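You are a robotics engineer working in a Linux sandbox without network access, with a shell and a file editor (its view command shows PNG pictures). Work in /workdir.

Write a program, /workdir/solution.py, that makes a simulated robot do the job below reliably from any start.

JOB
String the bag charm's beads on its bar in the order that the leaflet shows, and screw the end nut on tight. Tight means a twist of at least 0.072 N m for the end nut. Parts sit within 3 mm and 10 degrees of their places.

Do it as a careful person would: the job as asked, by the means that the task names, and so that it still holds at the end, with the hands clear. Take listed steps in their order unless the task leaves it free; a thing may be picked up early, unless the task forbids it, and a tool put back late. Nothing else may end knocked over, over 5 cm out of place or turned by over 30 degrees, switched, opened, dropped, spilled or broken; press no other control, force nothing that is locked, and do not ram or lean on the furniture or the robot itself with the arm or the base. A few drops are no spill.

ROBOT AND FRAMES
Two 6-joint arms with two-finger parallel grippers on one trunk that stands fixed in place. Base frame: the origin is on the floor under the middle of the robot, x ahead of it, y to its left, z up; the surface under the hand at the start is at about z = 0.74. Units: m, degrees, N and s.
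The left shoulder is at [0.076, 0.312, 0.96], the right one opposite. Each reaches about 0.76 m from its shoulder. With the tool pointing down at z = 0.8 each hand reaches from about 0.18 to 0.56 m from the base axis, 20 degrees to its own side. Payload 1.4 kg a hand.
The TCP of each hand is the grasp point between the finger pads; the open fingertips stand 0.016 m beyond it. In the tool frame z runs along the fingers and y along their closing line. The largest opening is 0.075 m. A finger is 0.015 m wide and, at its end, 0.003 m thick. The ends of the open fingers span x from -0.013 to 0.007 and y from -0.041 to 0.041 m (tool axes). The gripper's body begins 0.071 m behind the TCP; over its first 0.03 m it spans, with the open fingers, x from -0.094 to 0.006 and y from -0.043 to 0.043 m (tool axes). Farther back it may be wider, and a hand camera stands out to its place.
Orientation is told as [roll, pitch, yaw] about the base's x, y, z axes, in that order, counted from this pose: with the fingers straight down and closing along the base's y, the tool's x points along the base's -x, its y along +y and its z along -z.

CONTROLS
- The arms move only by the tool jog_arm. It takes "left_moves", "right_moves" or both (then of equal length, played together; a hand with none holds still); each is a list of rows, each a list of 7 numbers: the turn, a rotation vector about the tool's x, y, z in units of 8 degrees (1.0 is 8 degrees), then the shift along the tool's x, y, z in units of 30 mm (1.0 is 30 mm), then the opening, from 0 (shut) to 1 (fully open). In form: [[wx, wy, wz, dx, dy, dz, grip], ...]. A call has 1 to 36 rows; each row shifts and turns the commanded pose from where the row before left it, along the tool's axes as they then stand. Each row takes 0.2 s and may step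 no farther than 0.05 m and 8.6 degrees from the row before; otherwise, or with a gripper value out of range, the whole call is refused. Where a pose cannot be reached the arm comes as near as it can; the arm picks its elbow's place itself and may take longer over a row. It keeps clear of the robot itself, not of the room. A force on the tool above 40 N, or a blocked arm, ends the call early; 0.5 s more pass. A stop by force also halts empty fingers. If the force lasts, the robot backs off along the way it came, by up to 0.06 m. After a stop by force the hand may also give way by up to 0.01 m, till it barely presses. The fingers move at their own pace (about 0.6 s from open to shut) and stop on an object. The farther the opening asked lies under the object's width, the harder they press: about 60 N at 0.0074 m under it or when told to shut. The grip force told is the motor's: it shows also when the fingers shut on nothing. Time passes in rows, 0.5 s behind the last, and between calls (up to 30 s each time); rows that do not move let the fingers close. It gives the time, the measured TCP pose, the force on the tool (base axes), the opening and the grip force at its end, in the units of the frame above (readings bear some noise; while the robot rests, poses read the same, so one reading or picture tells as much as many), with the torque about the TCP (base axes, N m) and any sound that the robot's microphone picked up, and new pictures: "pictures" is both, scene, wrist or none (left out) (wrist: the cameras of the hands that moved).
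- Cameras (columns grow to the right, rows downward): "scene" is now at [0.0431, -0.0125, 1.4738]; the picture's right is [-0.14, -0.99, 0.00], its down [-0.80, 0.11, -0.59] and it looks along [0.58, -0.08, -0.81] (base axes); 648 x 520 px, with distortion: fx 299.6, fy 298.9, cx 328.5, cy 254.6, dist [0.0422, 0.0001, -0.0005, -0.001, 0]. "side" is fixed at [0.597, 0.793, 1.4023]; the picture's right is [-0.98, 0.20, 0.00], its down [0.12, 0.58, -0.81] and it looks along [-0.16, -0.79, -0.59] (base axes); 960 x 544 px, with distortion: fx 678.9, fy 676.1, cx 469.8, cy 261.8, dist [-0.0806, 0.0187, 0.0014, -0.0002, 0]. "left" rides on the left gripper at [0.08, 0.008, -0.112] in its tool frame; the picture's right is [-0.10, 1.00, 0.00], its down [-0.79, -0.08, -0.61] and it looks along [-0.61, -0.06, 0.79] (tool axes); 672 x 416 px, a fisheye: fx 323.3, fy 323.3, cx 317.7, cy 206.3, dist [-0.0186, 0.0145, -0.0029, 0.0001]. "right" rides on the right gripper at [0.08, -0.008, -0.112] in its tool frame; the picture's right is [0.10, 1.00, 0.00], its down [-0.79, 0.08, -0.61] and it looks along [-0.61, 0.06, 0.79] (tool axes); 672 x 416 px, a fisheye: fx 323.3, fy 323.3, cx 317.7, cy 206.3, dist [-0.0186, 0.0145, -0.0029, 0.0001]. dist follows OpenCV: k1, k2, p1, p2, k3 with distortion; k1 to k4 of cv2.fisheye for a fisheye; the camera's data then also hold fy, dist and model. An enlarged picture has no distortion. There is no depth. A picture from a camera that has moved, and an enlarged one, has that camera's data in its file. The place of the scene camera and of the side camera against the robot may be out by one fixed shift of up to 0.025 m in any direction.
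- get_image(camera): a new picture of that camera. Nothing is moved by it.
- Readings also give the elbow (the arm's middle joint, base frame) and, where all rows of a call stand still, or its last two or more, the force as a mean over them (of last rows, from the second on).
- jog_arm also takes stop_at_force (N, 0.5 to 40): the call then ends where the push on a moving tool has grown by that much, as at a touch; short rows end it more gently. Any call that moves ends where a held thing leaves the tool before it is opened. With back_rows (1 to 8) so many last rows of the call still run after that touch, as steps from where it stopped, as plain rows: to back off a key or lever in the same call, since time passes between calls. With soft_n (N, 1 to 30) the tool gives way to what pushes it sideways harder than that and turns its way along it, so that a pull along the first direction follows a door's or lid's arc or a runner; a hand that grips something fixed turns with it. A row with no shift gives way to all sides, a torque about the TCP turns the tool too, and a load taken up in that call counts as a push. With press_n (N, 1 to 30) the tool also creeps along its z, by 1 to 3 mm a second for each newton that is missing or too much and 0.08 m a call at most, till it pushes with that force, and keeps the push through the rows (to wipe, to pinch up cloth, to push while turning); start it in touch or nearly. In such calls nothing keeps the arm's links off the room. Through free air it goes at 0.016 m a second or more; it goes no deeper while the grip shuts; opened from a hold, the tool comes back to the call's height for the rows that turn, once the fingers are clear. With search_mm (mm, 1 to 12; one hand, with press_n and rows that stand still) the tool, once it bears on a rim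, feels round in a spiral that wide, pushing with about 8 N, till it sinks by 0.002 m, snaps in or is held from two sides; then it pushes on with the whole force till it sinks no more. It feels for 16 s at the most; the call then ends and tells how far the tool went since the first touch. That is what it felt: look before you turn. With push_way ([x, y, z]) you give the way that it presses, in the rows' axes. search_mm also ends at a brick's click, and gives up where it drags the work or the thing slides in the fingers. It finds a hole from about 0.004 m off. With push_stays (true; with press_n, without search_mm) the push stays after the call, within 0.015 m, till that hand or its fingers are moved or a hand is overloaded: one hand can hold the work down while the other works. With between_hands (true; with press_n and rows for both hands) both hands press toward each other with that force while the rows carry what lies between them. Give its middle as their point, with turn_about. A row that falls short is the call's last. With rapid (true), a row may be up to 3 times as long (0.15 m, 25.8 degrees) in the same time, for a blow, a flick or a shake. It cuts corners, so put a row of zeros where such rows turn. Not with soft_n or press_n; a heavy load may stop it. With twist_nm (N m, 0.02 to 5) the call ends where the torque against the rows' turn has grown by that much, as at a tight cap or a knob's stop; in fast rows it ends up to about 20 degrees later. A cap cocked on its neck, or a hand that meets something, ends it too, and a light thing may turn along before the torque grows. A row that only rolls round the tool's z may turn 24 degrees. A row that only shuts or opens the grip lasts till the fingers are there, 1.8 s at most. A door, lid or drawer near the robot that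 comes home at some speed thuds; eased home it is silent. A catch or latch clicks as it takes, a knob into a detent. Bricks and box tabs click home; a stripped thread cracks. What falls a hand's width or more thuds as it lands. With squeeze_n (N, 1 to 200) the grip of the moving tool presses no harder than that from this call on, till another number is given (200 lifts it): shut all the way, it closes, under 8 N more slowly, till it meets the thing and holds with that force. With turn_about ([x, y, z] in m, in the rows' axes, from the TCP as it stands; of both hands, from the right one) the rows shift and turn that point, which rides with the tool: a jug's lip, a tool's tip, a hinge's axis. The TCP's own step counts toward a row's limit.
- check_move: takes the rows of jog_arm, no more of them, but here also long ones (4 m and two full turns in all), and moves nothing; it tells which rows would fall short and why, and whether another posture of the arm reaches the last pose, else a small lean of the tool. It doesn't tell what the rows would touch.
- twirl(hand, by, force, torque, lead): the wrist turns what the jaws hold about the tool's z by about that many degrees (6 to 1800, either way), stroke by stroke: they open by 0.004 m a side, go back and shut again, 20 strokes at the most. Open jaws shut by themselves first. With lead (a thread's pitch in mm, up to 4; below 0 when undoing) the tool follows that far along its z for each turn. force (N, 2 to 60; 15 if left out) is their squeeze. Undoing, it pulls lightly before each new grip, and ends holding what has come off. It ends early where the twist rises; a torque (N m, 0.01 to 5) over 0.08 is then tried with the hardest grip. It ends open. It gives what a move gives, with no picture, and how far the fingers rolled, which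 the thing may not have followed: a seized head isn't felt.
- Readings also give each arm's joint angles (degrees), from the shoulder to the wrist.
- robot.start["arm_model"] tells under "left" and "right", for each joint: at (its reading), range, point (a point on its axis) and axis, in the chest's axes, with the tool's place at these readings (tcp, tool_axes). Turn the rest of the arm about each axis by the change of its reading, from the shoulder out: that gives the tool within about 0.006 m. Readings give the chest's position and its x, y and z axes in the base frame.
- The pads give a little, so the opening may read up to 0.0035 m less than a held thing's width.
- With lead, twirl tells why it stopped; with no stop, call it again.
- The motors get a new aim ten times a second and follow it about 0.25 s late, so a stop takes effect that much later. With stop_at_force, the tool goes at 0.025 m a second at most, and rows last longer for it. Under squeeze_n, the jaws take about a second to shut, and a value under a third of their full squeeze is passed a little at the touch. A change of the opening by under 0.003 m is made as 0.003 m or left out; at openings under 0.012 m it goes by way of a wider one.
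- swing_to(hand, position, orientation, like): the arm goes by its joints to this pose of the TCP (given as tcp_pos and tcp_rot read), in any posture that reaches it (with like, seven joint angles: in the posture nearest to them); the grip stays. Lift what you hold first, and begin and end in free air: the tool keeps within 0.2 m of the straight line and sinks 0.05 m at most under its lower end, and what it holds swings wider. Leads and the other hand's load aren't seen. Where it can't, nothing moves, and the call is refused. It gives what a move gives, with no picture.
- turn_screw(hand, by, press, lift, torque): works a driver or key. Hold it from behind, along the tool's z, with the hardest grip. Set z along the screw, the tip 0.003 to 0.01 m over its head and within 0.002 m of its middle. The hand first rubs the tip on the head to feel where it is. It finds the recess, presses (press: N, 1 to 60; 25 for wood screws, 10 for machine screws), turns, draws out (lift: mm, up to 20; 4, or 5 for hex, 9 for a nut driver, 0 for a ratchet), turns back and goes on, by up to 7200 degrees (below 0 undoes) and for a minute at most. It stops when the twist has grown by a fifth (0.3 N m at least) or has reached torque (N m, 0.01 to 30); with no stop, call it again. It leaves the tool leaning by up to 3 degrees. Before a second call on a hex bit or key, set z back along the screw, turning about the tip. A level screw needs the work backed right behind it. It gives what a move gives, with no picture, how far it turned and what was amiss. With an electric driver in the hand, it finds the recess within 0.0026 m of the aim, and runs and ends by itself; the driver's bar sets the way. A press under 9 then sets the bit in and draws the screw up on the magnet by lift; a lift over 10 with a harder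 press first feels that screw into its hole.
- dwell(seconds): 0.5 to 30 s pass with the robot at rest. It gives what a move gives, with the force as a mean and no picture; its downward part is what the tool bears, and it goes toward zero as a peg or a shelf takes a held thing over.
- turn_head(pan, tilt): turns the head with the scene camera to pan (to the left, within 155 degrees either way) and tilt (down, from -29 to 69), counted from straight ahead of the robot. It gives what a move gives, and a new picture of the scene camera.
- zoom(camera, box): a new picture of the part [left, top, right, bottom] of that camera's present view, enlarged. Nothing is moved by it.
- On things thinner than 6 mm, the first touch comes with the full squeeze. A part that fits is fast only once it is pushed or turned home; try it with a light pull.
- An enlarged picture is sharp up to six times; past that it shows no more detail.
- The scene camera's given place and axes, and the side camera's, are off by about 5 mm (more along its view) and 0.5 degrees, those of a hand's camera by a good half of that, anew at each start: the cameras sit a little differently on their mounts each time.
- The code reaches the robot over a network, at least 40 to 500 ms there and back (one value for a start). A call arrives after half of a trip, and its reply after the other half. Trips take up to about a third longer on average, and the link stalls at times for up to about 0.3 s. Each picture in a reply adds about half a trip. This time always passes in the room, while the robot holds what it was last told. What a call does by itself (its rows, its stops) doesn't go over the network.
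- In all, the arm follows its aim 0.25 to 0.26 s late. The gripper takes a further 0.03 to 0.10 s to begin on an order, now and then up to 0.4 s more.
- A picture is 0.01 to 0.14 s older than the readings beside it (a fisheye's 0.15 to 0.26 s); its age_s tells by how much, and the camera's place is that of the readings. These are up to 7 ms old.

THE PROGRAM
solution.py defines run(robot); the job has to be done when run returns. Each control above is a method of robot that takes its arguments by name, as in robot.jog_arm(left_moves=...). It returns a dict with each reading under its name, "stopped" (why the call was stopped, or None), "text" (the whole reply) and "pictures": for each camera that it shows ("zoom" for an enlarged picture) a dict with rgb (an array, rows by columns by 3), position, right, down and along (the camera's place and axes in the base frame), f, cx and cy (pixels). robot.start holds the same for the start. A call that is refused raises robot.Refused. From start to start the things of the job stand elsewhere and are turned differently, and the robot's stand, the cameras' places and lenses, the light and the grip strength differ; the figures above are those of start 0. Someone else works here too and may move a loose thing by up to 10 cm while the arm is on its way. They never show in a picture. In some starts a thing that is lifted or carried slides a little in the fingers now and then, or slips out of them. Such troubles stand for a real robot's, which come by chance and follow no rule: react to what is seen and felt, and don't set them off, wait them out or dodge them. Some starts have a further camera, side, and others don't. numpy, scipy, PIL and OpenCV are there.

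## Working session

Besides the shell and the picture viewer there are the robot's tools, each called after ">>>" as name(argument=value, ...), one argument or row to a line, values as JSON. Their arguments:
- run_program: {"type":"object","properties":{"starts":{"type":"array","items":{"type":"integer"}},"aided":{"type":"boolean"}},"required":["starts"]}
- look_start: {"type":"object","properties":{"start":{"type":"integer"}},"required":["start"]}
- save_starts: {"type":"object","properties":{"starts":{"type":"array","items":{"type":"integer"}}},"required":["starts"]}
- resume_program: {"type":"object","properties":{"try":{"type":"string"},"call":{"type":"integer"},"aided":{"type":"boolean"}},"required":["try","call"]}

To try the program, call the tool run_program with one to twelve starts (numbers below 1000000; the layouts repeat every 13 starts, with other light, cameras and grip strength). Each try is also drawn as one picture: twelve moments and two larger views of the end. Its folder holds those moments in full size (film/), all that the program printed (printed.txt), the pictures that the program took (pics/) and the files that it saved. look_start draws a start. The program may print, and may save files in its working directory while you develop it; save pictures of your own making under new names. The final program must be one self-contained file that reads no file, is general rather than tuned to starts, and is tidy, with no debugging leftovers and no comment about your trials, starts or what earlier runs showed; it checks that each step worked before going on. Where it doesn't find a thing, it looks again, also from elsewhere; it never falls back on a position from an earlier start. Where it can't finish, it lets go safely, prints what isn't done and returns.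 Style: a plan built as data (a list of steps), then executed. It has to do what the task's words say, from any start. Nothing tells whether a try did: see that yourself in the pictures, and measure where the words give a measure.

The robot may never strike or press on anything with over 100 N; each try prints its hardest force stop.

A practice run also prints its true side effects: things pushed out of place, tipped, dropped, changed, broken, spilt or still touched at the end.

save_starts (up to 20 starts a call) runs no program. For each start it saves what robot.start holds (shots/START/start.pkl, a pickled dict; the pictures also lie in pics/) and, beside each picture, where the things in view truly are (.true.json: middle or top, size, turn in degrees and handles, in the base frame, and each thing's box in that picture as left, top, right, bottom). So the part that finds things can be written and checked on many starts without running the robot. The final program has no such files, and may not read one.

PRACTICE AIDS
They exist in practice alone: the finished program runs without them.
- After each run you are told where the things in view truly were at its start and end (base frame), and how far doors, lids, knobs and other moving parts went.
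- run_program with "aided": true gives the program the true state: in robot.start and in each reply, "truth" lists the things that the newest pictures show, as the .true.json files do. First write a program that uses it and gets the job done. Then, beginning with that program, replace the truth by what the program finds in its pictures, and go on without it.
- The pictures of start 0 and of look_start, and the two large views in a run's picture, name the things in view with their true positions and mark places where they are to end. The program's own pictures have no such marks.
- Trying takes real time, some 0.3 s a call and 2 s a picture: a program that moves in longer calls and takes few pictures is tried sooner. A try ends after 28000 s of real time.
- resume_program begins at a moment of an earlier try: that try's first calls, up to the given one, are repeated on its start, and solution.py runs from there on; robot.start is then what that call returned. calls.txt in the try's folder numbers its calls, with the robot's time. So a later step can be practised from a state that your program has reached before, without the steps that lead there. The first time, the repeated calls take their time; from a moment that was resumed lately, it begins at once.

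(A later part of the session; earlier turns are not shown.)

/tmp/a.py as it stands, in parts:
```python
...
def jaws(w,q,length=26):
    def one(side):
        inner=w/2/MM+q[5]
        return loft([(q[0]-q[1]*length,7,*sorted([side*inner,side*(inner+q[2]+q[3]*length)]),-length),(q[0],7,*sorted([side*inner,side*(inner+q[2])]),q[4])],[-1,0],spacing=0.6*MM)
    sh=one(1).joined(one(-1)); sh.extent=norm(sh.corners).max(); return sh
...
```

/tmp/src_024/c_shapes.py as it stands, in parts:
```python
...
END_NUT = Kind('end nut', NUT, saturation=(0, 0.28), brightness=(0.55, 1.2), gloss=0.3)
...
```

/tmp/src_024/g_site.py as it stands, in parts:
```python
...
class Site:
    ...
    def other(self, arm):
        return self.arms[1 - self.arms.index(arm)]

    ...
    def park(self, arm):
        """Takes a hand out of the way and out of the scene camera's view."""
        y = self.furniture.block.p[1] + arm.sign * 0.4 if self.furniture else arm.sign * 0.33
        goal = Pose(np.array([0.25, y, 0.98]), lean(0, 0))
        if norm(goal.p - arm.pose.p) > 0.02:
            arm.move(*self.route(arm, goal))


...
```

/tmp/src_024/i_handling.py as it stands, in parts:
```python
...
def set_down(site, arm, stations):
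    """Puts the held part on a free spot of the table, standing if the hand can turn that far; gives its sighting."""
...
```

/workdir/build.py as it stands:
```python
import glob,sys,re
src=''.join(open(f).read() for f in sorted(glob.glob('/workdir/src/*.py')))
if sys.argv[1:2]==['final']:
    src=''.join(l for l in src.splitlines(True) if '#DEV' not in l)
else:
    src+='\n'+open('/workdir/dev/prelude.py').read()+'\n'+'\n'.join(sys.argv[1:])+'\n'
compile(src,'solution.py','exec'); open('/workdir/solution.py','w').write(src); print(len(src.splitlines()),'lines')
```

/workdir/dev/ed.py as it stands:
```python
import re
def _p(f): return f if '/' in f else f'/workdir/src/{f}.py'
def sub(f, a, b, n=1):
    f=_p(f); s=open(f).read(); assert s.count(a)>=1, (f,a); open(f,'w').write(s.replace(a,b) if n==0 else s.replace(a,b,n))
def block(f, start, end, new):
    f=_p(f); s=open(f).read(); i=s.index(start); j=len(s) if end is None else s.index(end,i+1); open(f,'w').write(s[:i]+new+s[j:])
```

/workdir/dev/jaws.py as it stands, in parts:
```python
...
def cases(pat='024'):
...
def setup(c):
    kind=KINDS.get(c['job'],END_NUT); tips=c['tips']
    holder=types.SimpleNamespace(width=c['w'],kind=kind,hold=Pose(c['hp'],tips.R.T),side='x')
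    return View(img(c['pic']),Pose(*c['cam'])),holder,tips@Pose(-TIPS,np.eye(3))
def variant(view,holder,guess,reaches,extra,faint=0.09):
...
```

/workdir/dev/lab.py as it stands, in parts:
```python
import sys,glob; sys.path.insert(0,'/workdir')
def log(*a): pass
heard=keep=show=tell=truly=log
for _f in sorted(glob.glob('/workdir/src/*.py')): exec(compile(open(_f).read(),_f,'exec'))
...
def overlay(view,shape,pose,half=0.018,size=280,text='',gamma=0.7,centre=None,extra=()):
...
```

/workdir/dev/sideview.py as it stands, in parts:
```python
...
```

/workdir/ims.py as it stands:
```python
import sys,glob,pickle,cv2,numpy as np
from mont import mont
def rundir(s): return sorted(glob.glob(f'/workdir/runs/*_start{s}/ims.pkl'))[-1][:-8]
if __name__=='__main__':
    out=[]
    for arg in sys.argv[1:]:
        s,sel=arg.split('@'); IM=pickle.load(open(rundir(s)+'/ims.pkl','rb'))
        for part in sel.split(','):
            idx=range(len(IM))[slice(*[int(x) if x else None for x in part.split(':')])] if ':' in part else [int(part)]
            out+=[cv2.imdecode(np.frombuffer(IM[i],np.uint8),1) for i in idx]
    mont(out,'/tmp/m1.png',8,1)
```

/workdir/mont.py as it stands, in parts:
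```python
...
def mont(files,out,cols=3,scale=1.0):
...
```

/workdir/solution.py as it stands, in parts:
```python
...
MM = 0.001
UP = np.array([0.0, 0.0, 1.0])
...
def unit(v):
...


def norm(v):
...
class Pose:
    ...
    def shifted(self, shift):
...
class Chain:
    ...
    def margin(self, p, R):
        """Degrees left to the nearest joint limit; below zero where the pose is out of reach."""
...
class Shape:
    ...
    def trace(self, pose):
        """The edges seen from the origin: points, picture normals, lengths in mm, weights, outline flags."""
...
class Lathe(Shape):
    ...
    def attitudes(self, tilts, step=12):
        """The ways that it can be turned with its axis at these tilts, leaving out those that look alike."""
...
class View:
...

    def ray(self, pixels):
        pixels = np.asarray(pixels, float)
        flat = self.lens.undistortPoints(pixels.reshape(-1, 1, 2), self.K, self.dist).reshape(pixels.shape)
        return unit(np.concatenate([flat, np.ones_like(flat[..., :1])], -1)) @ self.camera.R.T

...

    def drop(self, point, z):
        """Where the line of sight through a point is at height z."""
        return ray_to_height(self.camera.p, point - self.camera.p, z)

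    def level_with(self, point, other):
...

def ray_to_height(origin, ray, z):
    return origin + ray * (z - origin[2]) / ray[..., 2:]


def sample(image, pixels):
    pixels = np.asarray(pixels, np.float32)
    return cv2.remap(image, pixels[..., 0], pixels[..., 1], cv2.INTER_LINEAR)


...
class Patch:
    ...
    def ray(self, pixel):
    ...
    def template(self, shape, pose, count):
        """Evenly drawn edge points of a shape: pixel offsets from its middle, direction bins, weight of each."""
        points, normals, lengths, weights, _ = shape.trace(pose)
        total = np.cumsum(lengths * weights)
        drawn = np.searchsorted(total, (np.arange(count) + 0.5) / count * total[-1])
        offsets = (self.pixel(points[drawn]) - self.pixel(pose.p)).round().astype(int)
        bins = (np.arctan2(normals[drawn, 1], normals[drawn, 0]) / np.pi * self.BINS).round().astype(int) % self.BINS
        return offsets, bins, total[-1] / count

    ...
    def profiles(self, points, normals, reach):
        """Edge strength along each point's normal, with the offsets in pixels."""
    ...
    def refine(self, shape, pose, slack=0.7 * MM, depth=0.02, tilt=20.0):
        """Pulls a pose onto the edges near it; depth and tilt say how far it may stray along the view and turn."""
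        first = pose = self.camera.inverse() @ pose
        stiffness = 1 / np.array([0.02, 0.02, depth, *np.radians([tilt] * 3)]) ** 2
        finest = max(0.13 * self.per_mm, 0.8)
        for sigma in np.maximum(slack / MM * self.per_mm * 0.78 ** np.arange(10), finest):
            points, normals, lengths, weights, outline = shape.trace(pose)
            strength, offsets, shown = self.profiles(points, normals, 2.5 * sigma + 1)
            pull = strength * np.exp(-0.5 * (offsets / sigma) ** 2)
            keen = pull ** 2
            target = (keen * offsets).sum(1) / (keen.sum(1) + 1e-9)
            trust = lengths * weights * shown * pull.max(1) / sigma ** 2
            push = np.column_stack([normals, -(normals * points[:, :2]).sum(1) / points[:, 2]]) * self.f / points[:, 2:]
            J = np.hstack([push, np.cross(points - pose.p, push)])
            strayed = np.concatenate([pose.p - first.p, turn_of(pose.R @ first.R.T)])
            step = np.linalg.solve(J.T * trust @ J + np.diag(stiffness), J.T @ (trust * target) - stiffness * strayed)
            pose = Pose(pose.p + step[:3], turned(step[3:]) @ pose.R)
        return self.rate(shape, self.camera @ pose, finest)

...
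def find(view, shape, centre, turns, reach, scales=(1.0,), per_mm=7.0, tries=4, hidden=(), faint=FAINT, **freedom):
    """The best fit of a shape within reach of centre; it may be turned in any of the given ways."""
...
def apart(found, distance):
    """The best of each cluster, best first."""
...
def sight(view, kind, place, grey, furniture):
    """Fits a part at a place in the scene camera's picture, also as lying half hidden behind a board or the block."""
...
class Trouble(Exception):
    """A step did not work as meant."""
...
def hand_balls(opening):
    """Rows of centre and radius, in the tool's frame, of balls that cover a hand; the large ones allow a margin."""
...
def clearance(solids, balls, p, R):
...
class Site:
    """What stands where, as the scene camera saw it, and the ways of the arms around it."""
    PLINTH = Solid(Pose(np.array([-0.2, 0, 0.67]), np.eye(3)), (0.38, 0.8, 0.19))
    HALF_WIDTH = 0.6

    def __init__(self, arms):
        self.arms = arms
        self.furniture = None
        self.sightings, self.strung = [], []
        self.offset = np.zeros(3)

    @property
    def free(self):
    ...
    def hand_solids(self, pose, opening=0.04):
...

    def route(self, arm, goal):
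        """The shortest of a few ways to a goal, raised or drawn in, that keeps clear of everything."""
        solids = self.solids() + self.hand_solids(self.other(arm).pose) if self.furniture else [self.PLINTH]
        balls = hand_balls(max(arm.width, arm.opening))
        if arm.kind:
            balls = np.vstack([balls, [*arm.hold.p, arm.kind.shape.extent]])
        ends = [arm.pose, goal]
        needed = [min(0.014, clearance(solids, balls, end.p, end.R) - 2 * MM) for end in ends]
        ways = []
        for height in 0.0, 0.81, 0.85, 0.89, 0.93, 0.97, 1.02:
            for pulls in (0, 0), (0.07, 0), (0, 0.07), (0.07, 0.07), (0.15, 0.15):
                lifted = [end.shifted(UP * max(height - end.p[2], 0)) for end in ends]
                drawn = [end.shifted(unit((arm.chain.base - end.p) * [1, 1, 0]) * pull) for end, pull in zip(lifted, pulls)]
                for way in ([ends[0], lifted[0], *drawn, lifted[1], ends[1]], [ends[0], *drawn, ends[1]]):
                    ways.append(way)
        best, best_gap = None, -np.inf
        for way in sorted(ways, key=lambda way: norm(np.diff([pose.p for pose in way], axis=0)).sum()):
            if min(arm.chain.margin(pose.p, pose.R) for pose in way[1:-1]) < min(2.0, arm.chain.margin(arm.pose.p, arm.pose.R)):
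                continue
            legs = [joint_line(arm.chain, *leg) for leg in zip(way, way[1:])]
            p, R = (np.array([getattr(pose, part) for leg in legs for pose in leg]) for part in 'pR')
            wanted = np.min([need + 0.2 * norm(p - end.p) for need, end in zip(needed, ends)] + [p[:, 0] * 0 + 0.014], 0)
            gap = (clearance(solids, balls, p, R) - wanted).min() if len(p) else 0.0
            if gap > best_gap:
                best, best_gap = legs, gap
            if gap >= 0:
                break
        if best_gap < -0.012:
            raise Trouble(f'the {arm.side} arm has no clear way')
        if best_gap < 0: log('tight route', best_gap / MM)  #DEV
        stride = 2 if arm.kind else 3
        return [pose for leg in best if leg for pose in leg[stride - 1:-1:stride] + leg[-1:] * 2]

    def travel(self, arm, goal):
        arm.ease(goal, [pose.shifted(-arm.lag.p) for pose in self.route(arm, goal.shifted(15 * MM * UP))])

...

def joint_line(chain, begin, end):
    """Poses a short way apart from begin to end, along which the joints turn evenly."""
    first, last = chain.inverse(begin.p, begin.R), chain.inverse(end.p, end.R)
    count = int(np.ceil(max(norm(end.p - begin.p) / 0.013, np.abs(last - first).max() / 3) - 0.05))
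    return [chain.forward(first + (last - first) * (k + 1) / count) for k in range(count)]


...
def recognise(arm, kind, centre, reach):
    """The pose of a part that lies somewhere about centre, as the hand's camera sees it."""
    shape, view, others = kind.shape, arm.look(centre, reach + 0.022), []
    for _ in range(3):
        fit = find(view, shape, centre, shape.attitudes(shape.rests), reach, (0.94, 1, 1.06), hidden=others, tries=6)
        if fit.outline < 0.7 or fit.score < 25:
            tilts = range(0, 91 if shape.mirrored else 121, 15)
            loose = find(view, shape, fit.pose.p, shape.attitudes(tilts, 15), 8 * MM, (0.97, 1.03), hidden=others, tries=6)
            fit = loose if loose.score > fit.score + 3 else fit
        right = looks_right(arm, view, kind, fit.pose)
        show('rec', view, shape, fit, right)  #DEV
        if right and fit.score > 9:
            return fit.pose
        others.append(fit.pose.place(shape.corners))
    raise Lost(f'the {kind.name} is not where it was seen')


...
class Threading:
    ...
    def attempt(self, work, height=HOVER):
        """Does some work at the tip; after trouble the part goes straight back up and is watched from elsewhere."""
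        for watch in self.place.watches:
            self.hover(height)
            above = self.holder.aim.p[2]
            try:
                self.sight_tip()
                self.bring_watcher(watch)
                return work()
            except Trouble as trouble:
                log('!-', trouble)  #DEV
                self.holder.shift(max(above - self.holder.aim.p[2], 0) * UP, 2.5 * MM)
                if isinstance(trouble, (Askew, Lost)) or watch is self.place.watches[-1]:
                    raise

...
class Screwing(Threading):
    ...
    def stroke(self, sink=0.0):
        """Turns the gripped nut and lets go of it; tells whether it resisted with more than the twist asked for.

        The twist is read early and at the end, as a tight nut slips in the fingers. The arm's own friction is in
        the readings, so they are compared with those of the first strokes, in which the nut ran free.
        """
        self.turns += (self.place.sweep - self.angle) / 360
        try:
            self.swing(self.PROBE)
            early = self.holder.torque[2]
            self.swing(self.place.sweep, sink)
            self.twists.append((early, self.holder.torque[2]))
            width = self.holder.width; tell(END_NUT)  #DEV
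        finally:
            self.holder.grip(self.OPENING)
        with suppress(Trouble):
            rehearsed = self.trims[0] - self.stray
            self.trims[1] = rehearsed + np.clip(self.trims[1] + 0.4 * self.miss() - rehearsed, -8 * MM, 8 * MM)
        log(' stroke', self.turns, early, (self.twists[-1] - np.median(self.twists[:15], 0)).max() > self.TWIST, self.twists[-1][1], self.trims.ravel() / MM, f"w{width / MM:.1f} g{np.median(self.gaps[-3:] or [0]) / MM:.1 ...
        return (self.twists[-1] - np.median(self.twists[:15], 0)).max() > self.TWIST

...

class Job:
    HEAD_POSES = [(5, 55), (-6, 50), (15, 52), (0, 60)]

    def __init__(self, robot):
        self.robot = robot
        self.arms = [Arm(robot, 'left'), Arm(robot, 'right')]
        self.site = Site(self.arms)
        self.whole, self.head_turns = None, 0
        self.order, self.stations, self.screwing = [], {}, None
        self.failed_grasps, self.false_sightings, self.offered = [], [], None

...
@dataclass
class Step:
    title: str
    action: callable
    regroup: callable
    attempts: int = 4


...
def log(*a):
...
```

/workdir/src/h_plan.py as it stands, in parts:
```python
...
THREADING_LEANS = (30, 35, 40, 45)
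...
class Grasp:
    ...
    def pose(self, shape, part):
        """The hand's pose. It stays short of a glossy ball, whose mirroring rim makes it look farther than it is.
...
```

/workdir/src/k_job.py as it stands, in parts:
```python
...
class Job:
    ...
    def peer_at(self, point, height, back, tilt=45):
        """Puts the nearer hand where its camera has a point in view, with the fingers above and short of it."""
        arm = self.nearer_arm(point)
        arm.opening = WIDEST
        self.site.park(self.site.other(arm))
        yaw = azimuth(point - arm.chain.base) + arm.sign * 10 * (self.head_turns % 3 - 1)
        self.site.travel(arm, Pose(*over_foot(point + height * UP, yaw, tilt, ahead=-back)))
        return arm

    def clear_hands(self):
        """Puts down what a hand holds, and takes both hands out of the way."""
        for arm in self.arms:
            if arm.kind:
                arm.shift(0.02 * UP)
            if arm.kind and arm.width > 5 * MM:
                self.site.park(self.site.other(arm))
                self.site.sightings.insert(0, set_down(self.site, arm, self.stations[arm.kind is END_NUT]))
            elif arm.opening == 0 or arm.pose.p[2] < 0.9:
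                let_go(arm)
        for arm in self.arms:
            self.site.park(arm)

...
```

```bash
cd /workdir && python ims.py 61@394,398,399,403,404,408,409,413,414,412; cp /tmp/m1.png /tmp/m2.png; python dev/sideview.py 61@403,414; python -c "
import cv2,numpy as np
a=cv2.imread('/tmp/m2.png');b=cv2.imread('/tmp/m1.png');b=np.pad(b,((0,0),(0,max(0,a.shape[1]-b.shape[1])),(0,0)))[:,:a.shape[1]];cv2.imwrite('/tmp/m1.png',np.vstack([a,b]))"; sed -n '/===== black/,/===== nut/p' runs/028_start61/log.txt | grep -E "grasp|^!|gauge" | cut -c1-100
```

```text
 grasp right 18 40 0 0 0.33 True
 grasp right 18 40 0 0 -1.24 True
!- the other hand's camera does not show the right fingers
  gauge [ 5.1  2.2 10.5] [-3.9  3.7] T[555, 7, 906]|179 d-1.6 DOUBT
  gauge [ 6.1  2.8 19.1] [-4.   4.6] T[556, 8, 913]|179 d-0.5 DOUBT
  gauge [ 7.8  3.6 25.7] [-1.8  0.6] T[557, 8, 919]|179 d0.1 
  gauge [-0.3  1.5  4.8] [-3.3  3.2] T[549, 6, 898]|179 d0.9 DOUBT
!- the cameras do not agree on where the black spacer bead is
!! the cameras do not agree on where the black spacer bead is
 grasp left -42 40 0 0 0.31 True
 grasp left -42 40 0 0 -1.25 True
  gauge [ 3.8  0.4 13.9] [1.8 4.4] T[555, 5, 909]|178 d-1.2 
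  gauge [ 1.1 -0.4  3.3] [1.8 3.5] T[552, 4, 898]|178 d-0.6 
  gauge [-0.4 -1.1  5.9] [2.1 4. ] T[550, 3, 901]|178 d-0.6 
  gauge [-0.5  0.1  4.3] [3.5 4.8] T[550, 4, 899]|178 d-0.6 
  gauge [-0.6 -0.4 -0.8] [2.3 3.8] T[550, 5, 894]|178 d-0.2 
  gauge [-0.9 -0.7 -3.9] [2.2 3.9] T[550, 5, 890]|178 d0.1 
  gauge [ 0.3 -0.1 -6.5] [2.1 3.5] T[552, 5, 888]|179 d0.1 
```

View /tmp/m1.png

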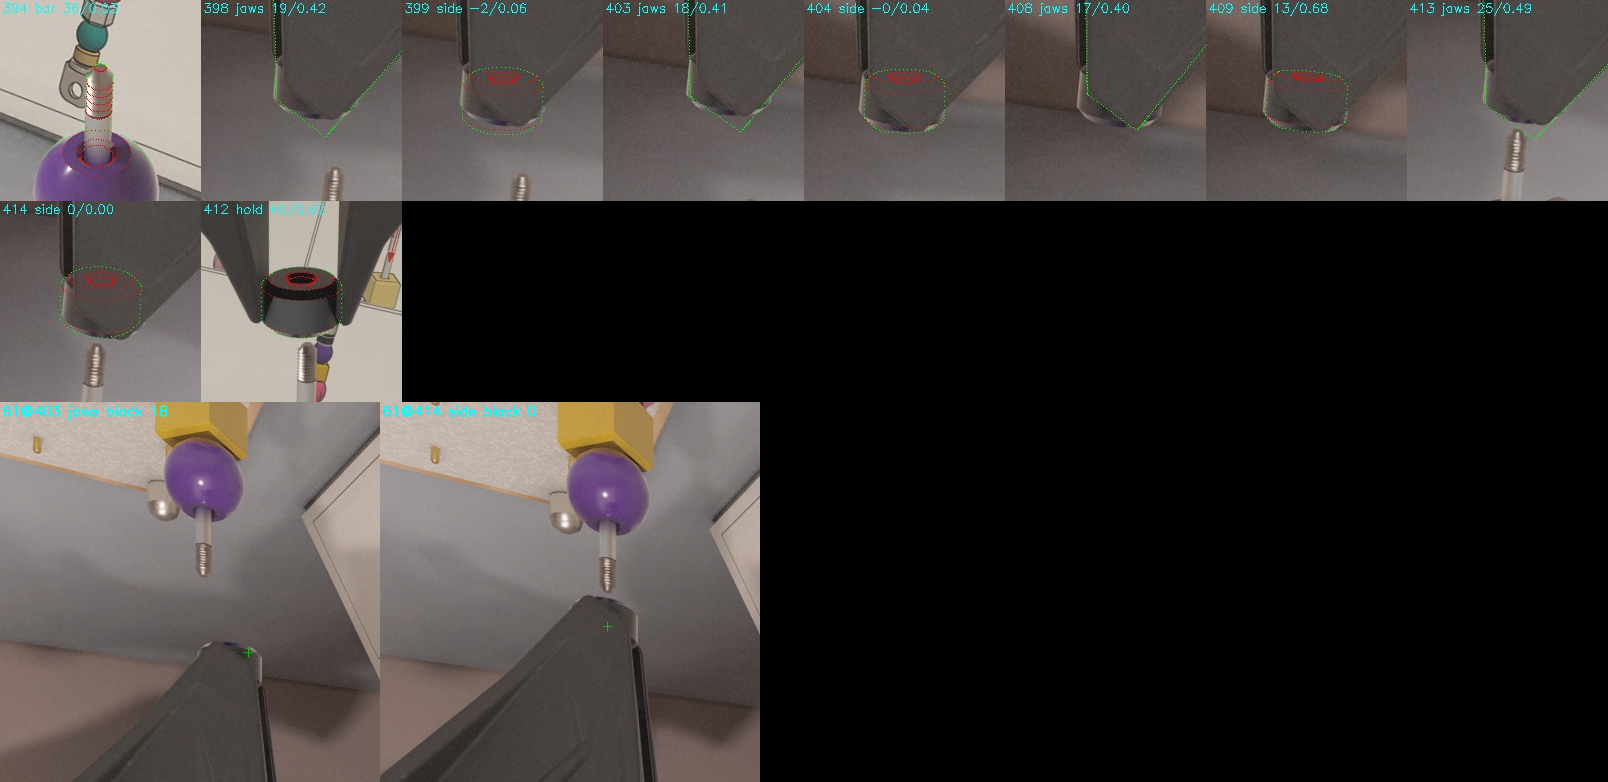

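```bash
cd /workdir && python - <<'E'
exec(open('/workdir/dev/ed.py').read())
sub('k_job','''        """Puts down what a hand holds, and takes both hands out of the way."""''','''        """Takes both hands out of the way. One that was left holding a part puts it down and is trusted less."""''')
sub('k_job','''                self.site.park(self.site.other(arm))
                self.site.sightings.insert(0, set_down(self.site, arm, self.stations[arm.kind is END_NUT]))
''','''                stations = self.stations[arm.kind is END_NUT]
                for tilt in THREADING_LEANS:
                    stations[arm, tilt].cost += 1.0
                self.site.park(self.site.other(arm))
                self.site.sightings.insert(0, set_down(self.site, arm, stations))
''')
E
cat > /tmp/j2.py <<'E'
import sys; sys.argv=['x']; exec(open('/workdir/dev/jaws.py').read().split("def work")[0])
def work(c):
    v,h,g=setup(c); out=[]
    for faint in 0.09,0.045:
        fits,j=variant(v,h,g,(0.022,) if c['first'] else (0.009,),2,faint); out.append(fits[0])
    return np.vstack([overlay(v,j,f.pose,0.022,150,f"{c['tag']} {f.score:.0f}",centre=out[0].pose.p) for f in out])
C=[c for p in ('026','028') for c in cases(p) if c['score']<30]; print(len(C))
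with Pool(2) as P: R=P.map(work,C[:30])
mont(R,'/tmp/m1.png',10,1)
E
OMP_NUM_THREADS=1 python /tmp/j2.py
```

```text
6
```

View /tmp/m1.png

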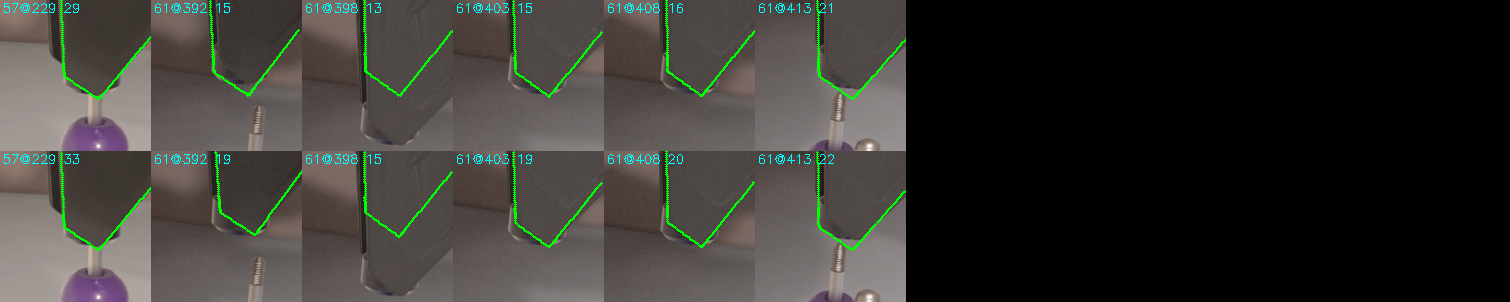

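```bash
cd /workdir && python build.py final && awk 'length>120{print FILENAME":"FNR": "$0}' src/*.py | grep -v '#DEV'; python -m pyflakes solution.py 2>&1 | head; python - <<'E'
import ast,re,collections
s=open('/workdir/solution.py').read(); t=ast.parse(s)
names=[n.name for n in ast.walk(t) if isinstance(n,(ast.FunctionDef,ast.ClassDef))]
names+=[x.id for n in ast.walk(t) if isinstance(n,(ast.Module,ast.ClassDef)) for a in n.body if isinstance(a,ast.Assign) for tg in a.targets for x in ast.walk(tg) if isinstance(x,ast.Name)]
names+=[x.attr for x in ast.walk(t) if isinstance(x,ast.Attribute) and isinstance(x.ctx,ast.Store)]
names+=[a.asname or a.name for n in ast.walk(t) if isinstance(n,(ast.Import,ast.ImportFrom)) for a in n.names]
loads=collections.Counter([x.id for x in ast.walk(t) if isinstance(x,ast.Name) and isinstance(x.ctx,ast.Load)]+[x.attr for x in ast.walk(t) if isinstance(x,ast.Attribute) and isinstance(x.ctx,ast.Load)])
print('unused',sorted({n for n in names if not loads[n] and not n.startswith('__')}))
for f in ast.walk(t):
    if isinstance(f,ast.FunctionDef):
        st={x.id for x in ast.walk(f) if isinstance(x,ast.Name) and isinstance(x.ctx,ast.Store)}|{a.arg for a in f.args.args}
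        ld={x.id for x in ast.walk(f) if isinstance(x,ast.Name) and isinstance(x.ctx,ast.Load)}
        if st-ld-{'_','self'}: print(f.name,st-ld-{'_','self'})
import builtins
defined={x.id for x in ast.walk(t) if isinstance(x,ast.Name) and isinstance(x.ctx,ast.Store)}|set(names)|{a.arg for a in ast.walk(t) if isinstance(a,ast.arg)}|set(dir(builtins))|{h.name for h in ast.walk(t) if isinstance(h,ast.ExceptHandler)}
print('undefined',{x.id for x in ast.walk(t) if isinstance(x,ast.Name)}-defined)
E
sed -n 167,197p src/c_shapes.py
```

```text
1969 lines
src/g_site.py:118:                 drawn = [end.shifted(unit((arm.chain.base - end.p) * [1, 1, 0]) * pull) for end, pull in zip(lifted, pulls)]
src/g_site.py:123:             if min(arm.chain.margin(pose.p, pose.R) for pose in way[1:-1]) < min(2.0, arm.chain.margin(arm.pose.p, arm.pose.R)):
src/g_site.py:127:             wanted = np.min([need + 0.2 * norm(p - end.p) for need, end in zip(needed, ends)] + [p[:, 0] * 0 + 0.014], 0)
src/i_handling.py:27:             loose = find(view, shape, fit.pose.p, shape.attitudes(tilts, 15), 8 * MM, (0.97, 1.03), hidden=others, tries=6)
python3.13: No module named pyflakes
unused ['at_height', 'run']
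refine {'outline'}
undefined set()
@dataclass(frozen=True)
class Kind:
    """A part's shape and looks: ranges of hue, saturation and brightness against the table, and its least gloss."""
    name: str
    shape: Lathe
    hue: tuple = (-180, 180)
    saturation: tuple = (0.35, 1.0)
    brightness: tuple = (0.2, 3.0)
    gloss: float = 0.0

    def misfit(self, colours):
        """Zero for colours within the ranges, one where they have become unlikely."""
        hue, saturation, brightness = typical(colours)
        brightness = max(brightness, 0.02)
        gloss = np.ptp(np.quantile(colours.max(1), [0.1, 0.97])) / brightness
        return max(0.0, (abs(wrap(hue - np.mean(self.hue))) - np.ptp(self.hue) / 2) / 14,
                   max(self.saturation[0] - saturation, saturation - self.saturation[1]) / 0.17,
                   (max(self.brightness[0] / brightness, brightness / self.brightness[1]) - 1) / 0.5,
                   (self.gloss - gloss) / 0.2)


END_NUT = Kind('end nut', NUT, saturation=(0, 0.28), brightness=(0.55, 1.2), gloss=0.3)
BEADS = [Kind('black spacer bead', SPACER, saturation=(0, 0.4), brightness=(0.01, 0.42)),
         Kind('gold spacer bead', SPACER, (32, 45), (0.42, 0.72), (0.5, 1.6)),
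         Kind('green hexagon bead', HEXAGON, (88, 118)),
         Kind('pink melon bead', MELON, (-26, -10)),
         Kind('purple round bead', ROUND, (255, 290)),
         Kind('red round bead', ROUND, (-5, 10), (0.5, 1.0)),
         Kind('teal round bead', ROUND, (158, 188)),
         Kind('white hexagon bead', HEXAGON, saturation=(0, 0.18), brightness=(0.95, 3.0)),
         Kind('yellow cube bead', CUBE, (40, 58), (0.55, 1.0), (0.6, 3.0))]
```

```bash
cd /workdir && python - <<'E'
exec(open('/workdir/dev/ed.py').read())
block('g_site','    def route(','    def travel(','''    def route(self, arm, goal):
        """The shortest of a few ways to a goal that keeps clear of everything, as poses a row apart."""
        solids = self.solids() + self.hand_solids(self.other(arm).pose) if self.furniture else [self.PLINTH]
        balls = hand_balls(max(arm.width, arm.opening))
        if arm.kind:
            balls = np.vstack([balls, [*arm.hold.p, arm.kind.shape.extent]])
        ends = [arm.pose, goal]
        needed = [min(self.ROOM, clearance(solids, balls, end.p, end.R) - 2 * MM) for end in ends]
        least_margin = min(2.0, arm.chain.margin(arm.pose.p, arm.pose.R))
        best, best_gap = None, -np.inf
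        for way in detours(arm.chain, ends):
            if min(arm.chain.margin(pose.p, pose.R) for pose in way[1:-1]) < least_margin:
                continue
            legs = [joint_line(arm.chain, *leg) for leg in zip(way, way[1:])]
            p, R = (np.array([getattr(pose, part) for leg in legs for pose in leg]) for part in 'pR')
            gap = 0.0
            if len(p):
                wanted = np.min([need + 0.2 * norm(p - end.p) for need, end in zip(needed, ends)], axis=0)
                gap = (clearance(solids, balls, p, R) - np.minimum(wanted, self.ROOM)).min()
            if gap > best_gap:
                best, best_gap = legs, gap
            if gap >= 0:
                break
        if best_gap < -0.012:
            raise Trouble(f'the {arm.side} arm has no clear way')
        if best_gap < 0: log('tight route', best_gap / MM)  #DEV
        stride = 2 if arm.kind else 3
        return [pose for leg in best if leg for pose in leg[stride - 1:-1:stride] + leg[-1:] * 2]

''')
sub('g_site','    HALF_WIDTH = 0.6\n','    HALF_WIDTH, ROOM = 0.6, 0.014\n')
sub('g_site','def joint_line(','''def detours(chain, ends):
    """Ways between two poses that are raised and drawn in toward the shoulder by various amounts, shortest first."""
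    inward = [unit((chain.base - end.p) * [1, 1, 0]) for end in ends]
    ways = []
    for height in 0.0, 0.81, 0.85, 0.89, 0.93, 0.97, 1.02:
        lifted = [end.shifted(UP * max(height - end.p[2], 0)) for end in ends]
        for pulls in (0, 0), (0.07, 0), (0, 0.07), (0.07, 0.07), (0.15, 0.15):
            drawn = [end.shifted(way * pull) for end, way, pull in zip(lifted, inward, pulls)]
            ways += [[ends[0], lifted[0], *drawn, lifted[1], ends[1]], [ends[0], *drawn, ends[1]]]
    return sorted(ways, key=lambda way: norm(np.diff([pose.p for pose in way], axis=0)).sum())


def joint_line(''')
sub('i_handling','''            tilts = range(0, 91 if shape.mirrored else 121, 15)
            loose = find(view, shape, fit.pose.p, shape.attitudes(tilts, 15), 8 * MM, (0.97, 1.03), hidden=others, tries=6)
''','''            turns = shape.attitudes(range(0, 91 if shape.mirrored else 121, 15), 15)
            loose = find(view, shape, fit.pose.p, turns, 8 * MM, (0.97, 1.03), hidden=others, tries=6)
''')
block('d_vision','    def ray(self, pixels):','    def drop(','')
sub('d_vision','''        return ray_to_height(self.camera.p, point - self.camera.p, z)
''','''        sight = point - self.camera.p
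        return self.camera.p + sight * (z - self.camera.p[2]) / sight[..., 2:]
''')
block('d_vision','def ray_to_height(','def sample(','')
sub('d_vision','''            points, normals, lengths, weights, outline = shape.trace(pose)
            strength, offsets, shown = self.profiles(points, normals, 2.5''','''            points, normals, lengths, weights, _ = shape.trace(pose)
            strength, offsets, shown = self.profiles(points, normals, 2.5''')
sub('k_job','''            except Trouble as trouble:
                print(f'Trying''','''            except (Trouble, ValueError, cv2.error) as trouble:
                print(f'Trying''')
sub('k_job','''class Step:
    title''','''class Step:
    """An action that raises Trouble unless it is seen to have worked, and what to do before trying it again."""
    title''')
sub('k_job','''class Job:
''','''class Job:
    """What the robot knows of the job so far, and the actions from which the plan is made."""
''')
sub('j_bar','''        """Turns the gripped nut and lets go of it; tells whether it resisted with more than the twist asked for.
''','''        """Turns the gripped nut and lets go of it; tells whether it resisted with well over the 0.072 N m asked for.
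''')
E
grep -n "view\.ray(\|at_height\|ray_to_height" src/*.py; python build.py final; awk 'length>120' solution.py; grep -n "#" solution.py | grep -v "# ---"; grep -n -i "start \|trial\|truth\|log(\|show(\|tell(" solution.py; cp solution.py /tmp/final_a.py; cp -r src /tmp/src_029
```

```text
1968 lines
443:        smooth = cv2.GaussianBlur(np.log(self.rgb + 14) @ self.CHANNELS.T, (0, 0), blur)
1566:    begin is the hand's aim at the start of a stroke, and seat the nut's place in the tool's frame.
1964:            Step('start the end nut', job.start_nut, job.regroup, 10),
```

```bash
cd /workdir && python build.py
```

```text
2049 lines
```

>>> run_program(
  starts=[68,69,70,71,72,74,80],
  aided=true,
)

```text
start 68: the program ran to its end; ended at 1302 s after 828 calls; force stops 0; side effects: none; picture: runs/029_start68/film.png
truly, at the start (base frame, m): gold spacer bead middle [0.524, 0.202, 0.757], turned 150.0 degrees; teal round bead middle [0.526, -0.25, 0.76], turned -66.0 degrees; white hexagon bead middle [0.49, -0.125, 0.747], turned -81.0 degrees; pink melon bead middle [0.544, 0.153, 0.762], turned -90.0 degrees; yellow cube bead middle [0.485, 0.2, 0.76], turned 99.0 degrees; purple round bead middle [0.643, 0.211, 0.748], turned -105.0 degrees; black spacer bead middle [0.589, -0.234, 0.757], turned -15.0 degrees; end nut middle [0.52, -0.29, 0.76], turned 160.0 degrees; bead board middle [0.54, -0.215, 0.749], turned -90.0 degrees
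truly, at the end (base frame, m): gold spacer bead middle [0.55, -0.045, 0.781], turned 109.0 degrees; teal round bead middle [0.55, -0.045, 0.794], turned -72.0 degrees; white hexagon bead middle [0.549, -0.044, 0.81], turned -171.0 degrees; pink melon bead middle [0.55, -0.044, 0.828], turned -141.0 degrees; yellow cube bead middle [0.55, -0.044, 0.847], turned 84.0 degrees; purple round bead middle [0.55, -0.044, 0.863], turned 173.0 degrees; black spacer bead middle [0.55, -0.045, 0.877], turned 88.0 degrees; end nut middle [0.55, -0.045, 0.89], turned -102.0 degrees; bead board middle [0.516, 0.128, 0.749], turned -89.0 degrees; bead board middle [0.543, -0.216, 0.749], turned -91.0 degrees; green hexagon bead middle [0.489, 0.078, 0.759], turned -89.0 degrees
The charm is finished.

start 69: the program ran to its end; ended at 1639 s after 937 calls; force stops 0; side effects: none; picture: runs/029_start69/film.png
truly, at the start (base frame, m): gold spacer bead middle [0.597, 0.261, 0.747], turned -171.0 degrees; teal round bead middle [0.626, -0.115, 0.749], turned 118.0 degrees; white hexagon bead middle [0.503, 0.051, 0.759], turned 29.0 degrees; pink melon bead middle [0.525, 0.341, 0.762], turned -32.0 degrees; yellow cube bead middle [0.59, 0.327, 0.76], turned -180.0 degrees; purple round bead middle [0.584, 0.414, 0.76], turned -174.0 degrees; black spacer bead middle [0.471, -0.031, 0.745], turned 2.0 degrees; end nut middle [0.468, -0.097, 0.748], turned 150.0 degrees; green hexagon bead middle [0.514, 0.285, 0.759], turned -82.0 degrees; charm bar middle [0.55, 0.155, 0.819], turned -90.0 degrees; bead board middle [0.535, 0.338, 0.749], turned -82.0 degrees; beading block middle [0.55, 0.155, 0.756], turned -90.0 degrees
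truly, at the end (base frame, m): gold spacer bead middle [0.55, 0.155, 0.781], turned 116.0 degrees; teal round bead middle [0.55, 0.155, 0.794], turned 126.0 degrees; white hexagon bead middle [0.55, 0.155, 0.81], turned -48.0 degrees; pink melon bead middle [0.55, 0.155, 0.828], turned -97.0 degrees; yellow cube bead middle [0.551, 0.156, 0.847], turned 58.0 degrees; purple round bead middle [0.55, 0.155, 0.863], turned 59.0 degrees; black spacer bead middle [0.55, 0.155, 0.877], turned -160.0 degrees; end nut middle [0.55, 0.155, 0.89], turned -22.0 degrees; bead board middle [0.533, 0.339, 0.749], turned -83.0 degrees; green hexagon bead middle [0.512, 0.286, 0.759], turned -83.0 degrees; bead board middle [0.54, -0.015, 0.749], turned -90.0 degrees
Trying to string the teal round bead: the teal round bead is not on the bar.
Trying to string the teal round bead: the teal round bead was not found.
Trying to start the end nut: the right arm stopped in row 9 (right hand): the held thing left the tool.
The charm is finished.

start 70: the program ran to its end; ended at 1623 s after 892 calls; force stops 0; side effects: none; picture: runs/029_start70/film.png
truly, at the start (base frame, m): gold spacer bead middle [0.485, 0.196, 0.757], turned 14.0 degrees; teal round bead middle [0.49, -0.222, 0.76], turned -9.0 degrees; white hexagon bead middle [0.505, -0.076, 0.759], turned 61.0 degrees; pink melon bead middle [0.592, 0.187, 0.762], turned -70.0 degrees; yellow cube bead middle [0.567, 0.28, 0.748], turned -1.0 degrees; purple round bead middle [0.415, 0.145, 0.749], turned 25.0 degrees; black spacer bead middle [0.482, -0.171, 0.757], turned -174.0 degrees; end nut middle [0.597, -0.247, 0.749], turned -107.0 degrees; green hexagon bead middle [0.512, 0.125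, 0.759], turned -90.0 degrees; bead board middle [0.54, 0.175, 0.749], turned -90.0 degrees; charm bar middle [0.55, 0.005, 0.819], turned -90.0 degrees; beading block middle [0.55, 0.005, 0.756], turned -90.0 degrees
truly, at the end (base frame, m): gold spacer bead middle [0.55, 0.005, 0.781], turned -15.0 degrees; teal round bead middle [0.55, 0.006, 0.794], turned -5.0 degrees; white hexagon bead middle [0.55, 0.005, 0.81], turned 39.0 degrees; pink melon bead middle [0.55, 0.006, 0.828], turned -130.0 degrees; yellow cube bead middle [0.55, 0.006, 0.847], turned -17.0 degrees; purple round bead middle [0.55, 0.005, 0.863], turned -7.0 degrees; black spacer bead middle [0.55, 0.005, 0.877], turned -18.0 degrees; end nut middle [0.55, 0.005, 0.89], turned 25.0 degrees; bead board middle [0.545, 0.175, 0.749], turned -91.0 degrees; green hexagon bead middle [0.516, 0.126, 0.759], turned -91.0 degrees
Trying to string the purple round bead: the purple round bead is not where it was seen.
The charm is finished.

start 71: the program ran to its end; ended at 1332 s after 807 calls; force stops 0; side effects: none; picture: runs/029_start71/film.png
truly, at the start (base frame, m): gold spacer bead middle [0.53, 0.233, 0.757], turned -130.0 degrees; teal round bead middle [0.523, -0.306, 0.749], turned 95.0 degrees; white hexagon bead middle [0.489, -0.186, 0.759], turned 80.0 degrees; pink melon bead middle [0.523, 0.165, 0.762], turned 73.0 degrees; yellow cube bead middle [0.467, 0.085, 0.748], turned -102.0 degrees; purple round bead middle [0.617, 0.306, 0.749], turned 48.0 degrees; black spacer bead middle [0.499, -0.087, 0.757], turned -7.0 degrees; end nut middle [0.579, -0.09, 0.76], turned 115.0 degrees; bead board middle [0.531, -0.166, 0.749], turned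 -92.0 degrees; red round bead middle [0.56, -0.142, 0.76], turned -92.0 degrees; charm bar middle [0.55, 0.005, 0.819], turned -90.0 degrees; beading block middle [0.55, 0.005, 0.756], turned -90.0 degrees; green hexagon bead middle [0.51, 0.121, 0.759], turned -91.0 degrees
truly, at the end (base frame, m): gold spacer bead middle [0.55, 0.005, 0.781], turned -171.0 degrees; teal round bead middle [0.55, 0.005, 0.794], turned 35.0 degrees; white hexagon bead middle [0.551, 0.005, 0.81], turned 110.0 degrees; pink melon bead middle [0.551, 0.005, 0.828], turned 40.0 degrees; yellow cube bead middle [0.551, 0.006, 0.847], turned -132.0 degrees; purple round bead middle [0.55, 0.005, 0.863], turned 172.0 degrees; black spacer bead middle [0.55, 0.005, 0.877], turned -39.0 degrees; end nut middle [0.55, 0.005, 0.89], turned -127.0 degrees; bead board middle [0.531, -0.166, 0.749], turned -92.0 degrees; bead board middle [0.538, 0.171, 0.749], turned -91.0 degrees; green hexagon bead middle [0.51, 0.122, 0.759], turned -91.0 degrees
Trying to string the gold spacer bead: the gold spacer bead is not where it was seen.
The charm is finished.

start 72: the program ran to its end; ended at 1676 s after 998 calls; force stops 0; side effects: none; picture: runs/029_start72/film.png
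truly, at the start (base frame, m): gold spacer bead middle [0.609, 0.068, 0.747], turned -166.0 degrees; teal round bead middle [0.495, -0.255, 0.76], turned 89.0 degrees; white hexagon bead middle [0.443, -0.155, 0.75], turned -117.0 degrees; pink melon bead middle [0.514, 0.199, 0.762], turned 20.0 degrees; yellow cube bead middle [0.548, 0.128, 0.76], turned -67.0 degrees; purple round bead middle [0.422, 0.184, 0.749], turned 68.0 degrees; black spacer bead middle [0.526, -0.173, 0.757], turned 176.0 degrees; end nut middle [0.496, -0.216, 0.76], turned -7.0 degrees; bead board middle [0.531, -0.239, 0.749], turned -95.0 degrees
truly, at the end (base frame, m): gold spacer bead middle [0.55, -0.045, 0.781], turned 103.0 degrees; teal round bead middle [0.55, -0.045, 0.794], turned 81.0 degrees; white hexagon bead middle [0.55, -0.045, 0.81], turned -155.0 degrees; pink melon bead middle [0.55, -0.044, 0.828], turned -8.0 degrees; yellow cube bead middle [0.551, -0.044, 0.847], turned -123.0 degrees; purple round bead middle [0.55, -0.045, 0.863], turned -37.0 degrees; black spacer bead middle [0.55, -0.045, 0.877], turned 68.0 degrees; end nut middle [0.55, -0.045, 0.89], turned 108.0 degrees; bead board middle [0.531, -0.239, 0.749], turned -95.0 degrees; bead board middle [0.536, 0.126, 0.749], turned -92.0 degrees; green hexagon bead middle [0.506, 0.077, 0.759], turned -92.0 degrees; red round bead middle [0.561, -0.216, 0.76], turned -95.0 degrees
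Trying to string the gold spacer bead: the gold spacer bead is not where it was seen.
Trying to string the gold spacer bead: the gold spacer bead is not where it was seen.
Trying to string the gold spacer bead: the gold spacer bead is not where it was seen.
Trying to string the gold spacer bead: the fingers missed the gold spacer bead.
Trying to string the gold spacer bead: the gold spacer bead is not where it was seen.
The charm is finished.

start 74: the program ran to its end; ended at 1350 s after 867 calls; force stops 0; side effects: none; picture: runs/029_start74/film.png
truly, at the start (base frame, m): gold spacer bead middle [0.547, 0.186, 0.757], turned 6.0 degrees; teal round bead middle [0.556, -0.075, 0.748], turned 15.0 degrees; white hexagon bead middle [0.522, -0.242, 0.759], turned 18.0 degrees; pink melon bead middle [0.588, 0.113, 0.762], turned 179.0 degrees; yellow cube bead middle [0.578, 0.237, 0.76], turned 48.0 degrees; purple round bead middle [0.501, 0.246, 0.76], turned -15.0 degrees; black spacer bead middle [0.449, -0.16, 0.745], turned -90.0 degrees; end nut middle [0.571, -0.233, 0.76], turned 78.0 degrees
truly, at the end (base frame, m): gold spacer bead middle [0.55, 0.006, 0.781], turned -25.0 degrees; teal round bead middle [0.55, 0.006, 0.794], turned -45.0 degrees; white hexagon bead middle [0.55, 0.006, 0.81], turned 33.0 degrees; pink melon bead middle [0.55, 0.006, 0.828], turned -177.0 degrees; yellow cube bead middle [0.55, 0.006, 0.847], turned -17.0 degrees; purple round bead middle [0.55, 0.005, 0.863], turned -117.0 degrees; black spacer bead middle [0.55, 0.005, 0.877], turned 6.0 degrees; end nut middle [0.55, 0.005, 0.89], turned 124.0 degrees; bead board middle [0.54, -0.163, 0.749], turned -90.0 degrees; bead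 board middle [0.542, 0.164, 0.749], turned -96.0 degrees; green hexagon bead middle [0.509, 0.117, 0.759], turned -96.0 degrees
The charm is finished.

start 80: the program ran to its end; ended at 1311 s after 811 calls; force stops 0; side effects: none; picture: runs/029_start80/film.png
truly, at the start (base frame, m): gold spacer bead middle [0.553, 0.285, 0.757], turned 126.0 degrees; teal round bead middle [0.427, 0.01, 0.748], turned 35.0 degrees; white hexagon bead middle [0.555, -0.175, 0.747], turned -42.0 degrees; pink melon bead middle [0.583, 0.327, 0.762], turned 2.0 degrees; yellow cube bead middle [0.555, 0.222, 0.76], turned 40.0 degrees; purple round bead middle [0.468, 0.225, 0.748], turned -147.0 degrees; black spacer bead middle [0.511, 0.042, 0.745], turned 87.0 degrees; end nut middle [0.643, -0.067, 0.748], turned -97.0 degrees; bead board middle [0.54, -0.065, 0.749], turned -90.0 degrees; red round bead middle [0.568, -0.04, 0.76], turned -90.0 degrees; charm bar middle [0.55, 0.105, 0.819], turned -90.0 degrees; beading block middle [0.55, 0.105, 0.756], turned -90.0 degrees
truly, at the end (base frame, m): gold spacer bead middle [0.55, 0.106, 0.781], turned 51.0 degrees; teal round bead middle [0.55, 0.105, 0.794], turned 7.0 degrees; white hexagon bead middle [0.55, 0.105, 0.81], turned -30.0 degrees; pink melon bead middle [0.55, 0.105, 0.828], turned -89.0 degrees; yellow cube bead middle [0.55, 0.104, 0.847], turned -37.0 degrees; purple round bead middle [0.55, 0.104, 0.863], turned 53.0 degrees; black spacer bead middle [0.55, 0.105, 0.877], turned 8.0 degrees; end nut middle [0.55, 0.105, 0.89], turned 88.0 degrees; bead board middle [0.54, -0.065, 0.749], turned -90.0 degrees; bead board middle [0.542, 0.275, 0.749], turned -93.0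 degrees; green hexagon bead middle [0.512, 0.227, 0.759], turned -93.0 degrees
Trying to measure where the bar stands: the hand's camera does not show the bar's tip.
The charm is finished.
```

```bash
cd /workdir && python /tmp/yw.py 029 12 2>&1 | tail -60; ls runs | tail -20
```

```text
029_start68 36 nut 6.93 free [-0.01  0.04  0.07] w14.8
    81/73:3,5 35/1:15*,18 80/81:8,10 81/81:12,7 81/56:5,8 24/1:4*,14 -0/12:20*,14 -0/2:26*,14 -0/1:21*,21 -0/1:25*,16 gap 0.8
029_start69 32 nut 6.77 free [0.   0.03 0.1 ] w14.6
    80/1:4,7 75/35:6,4 77/1:12*,1 69/1:13*,1 40/3:9*,12 -0/1:25*,10 -0/-0:28*,13 gap 0.6
029_start70 46 nut 6.78 free [0.   0.04 0.1 ] w14.9
    60/47:-1,5 60/31:0,9 51/3:0,7 50/4:7,2 61/24:6,6 59/2:6,6 27/5:10*,25 -0/-0:26*,31 -0/-0:22*,23 -0/13:24*,31 -0/-0:28*,21 -0/-0:22*,25 gap 0.8
029_start71 39 nut 6.80 free [-0.01  0.02  0.11] w14.8
    71/47:2,2 67/1:5*,19 64/32:4,5 71/20:4,8 67/4:8,7 37/1:5*,12 -0/1:16*,10 -0/-0:21*,6 -0/-0:20*,8 -0/1:19*,7 gap 0.9
029_start72 35 nut 6.90 free [-0.03  0.03  0.07] w14.6
    80/70:4,2 82/77:11,9 80/20:9,4 77/43:7,6 70/2:7*,32 -0/1:15*,32 -0/9:23*,32 -0/1:14*,31 -0/11:28*,38 gap 0.5
029_start74 47 nut 7.01 free [-0.02  0.03  0.07] w14.7
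    61/9:6,4 60/1:0,2 61/12:5,7 46/1:7*,23 60/45:10,10 53/7:7,8 53/16:11,8 54/16:10*,22 -0/-0:29*,24 -0/1:25*,30 -0/-0:21*,27 1/-0:29*,26 gap 0.7
029_start80 35 nut 6.91 free [-0.01  0.04  0.07] w14.7
    79/80:4,7 82/59:0,8 70/20:8,5 80/65:11,8 77/43:10*,23 -0/1:20*,27 -0/-0:20*,23 -0/-0:20*,24 -0/-0:21*,25 gap 0.5
026_start56
026_start57
026_start58
026_start59
027_start59
028_start60
028_start61
028_start62
028_start63
028_start64
028_start65
028_start66
028_start67
029_start68
029_start69
029_start70
029_start71
029_start72
029_start74
029_start80
```

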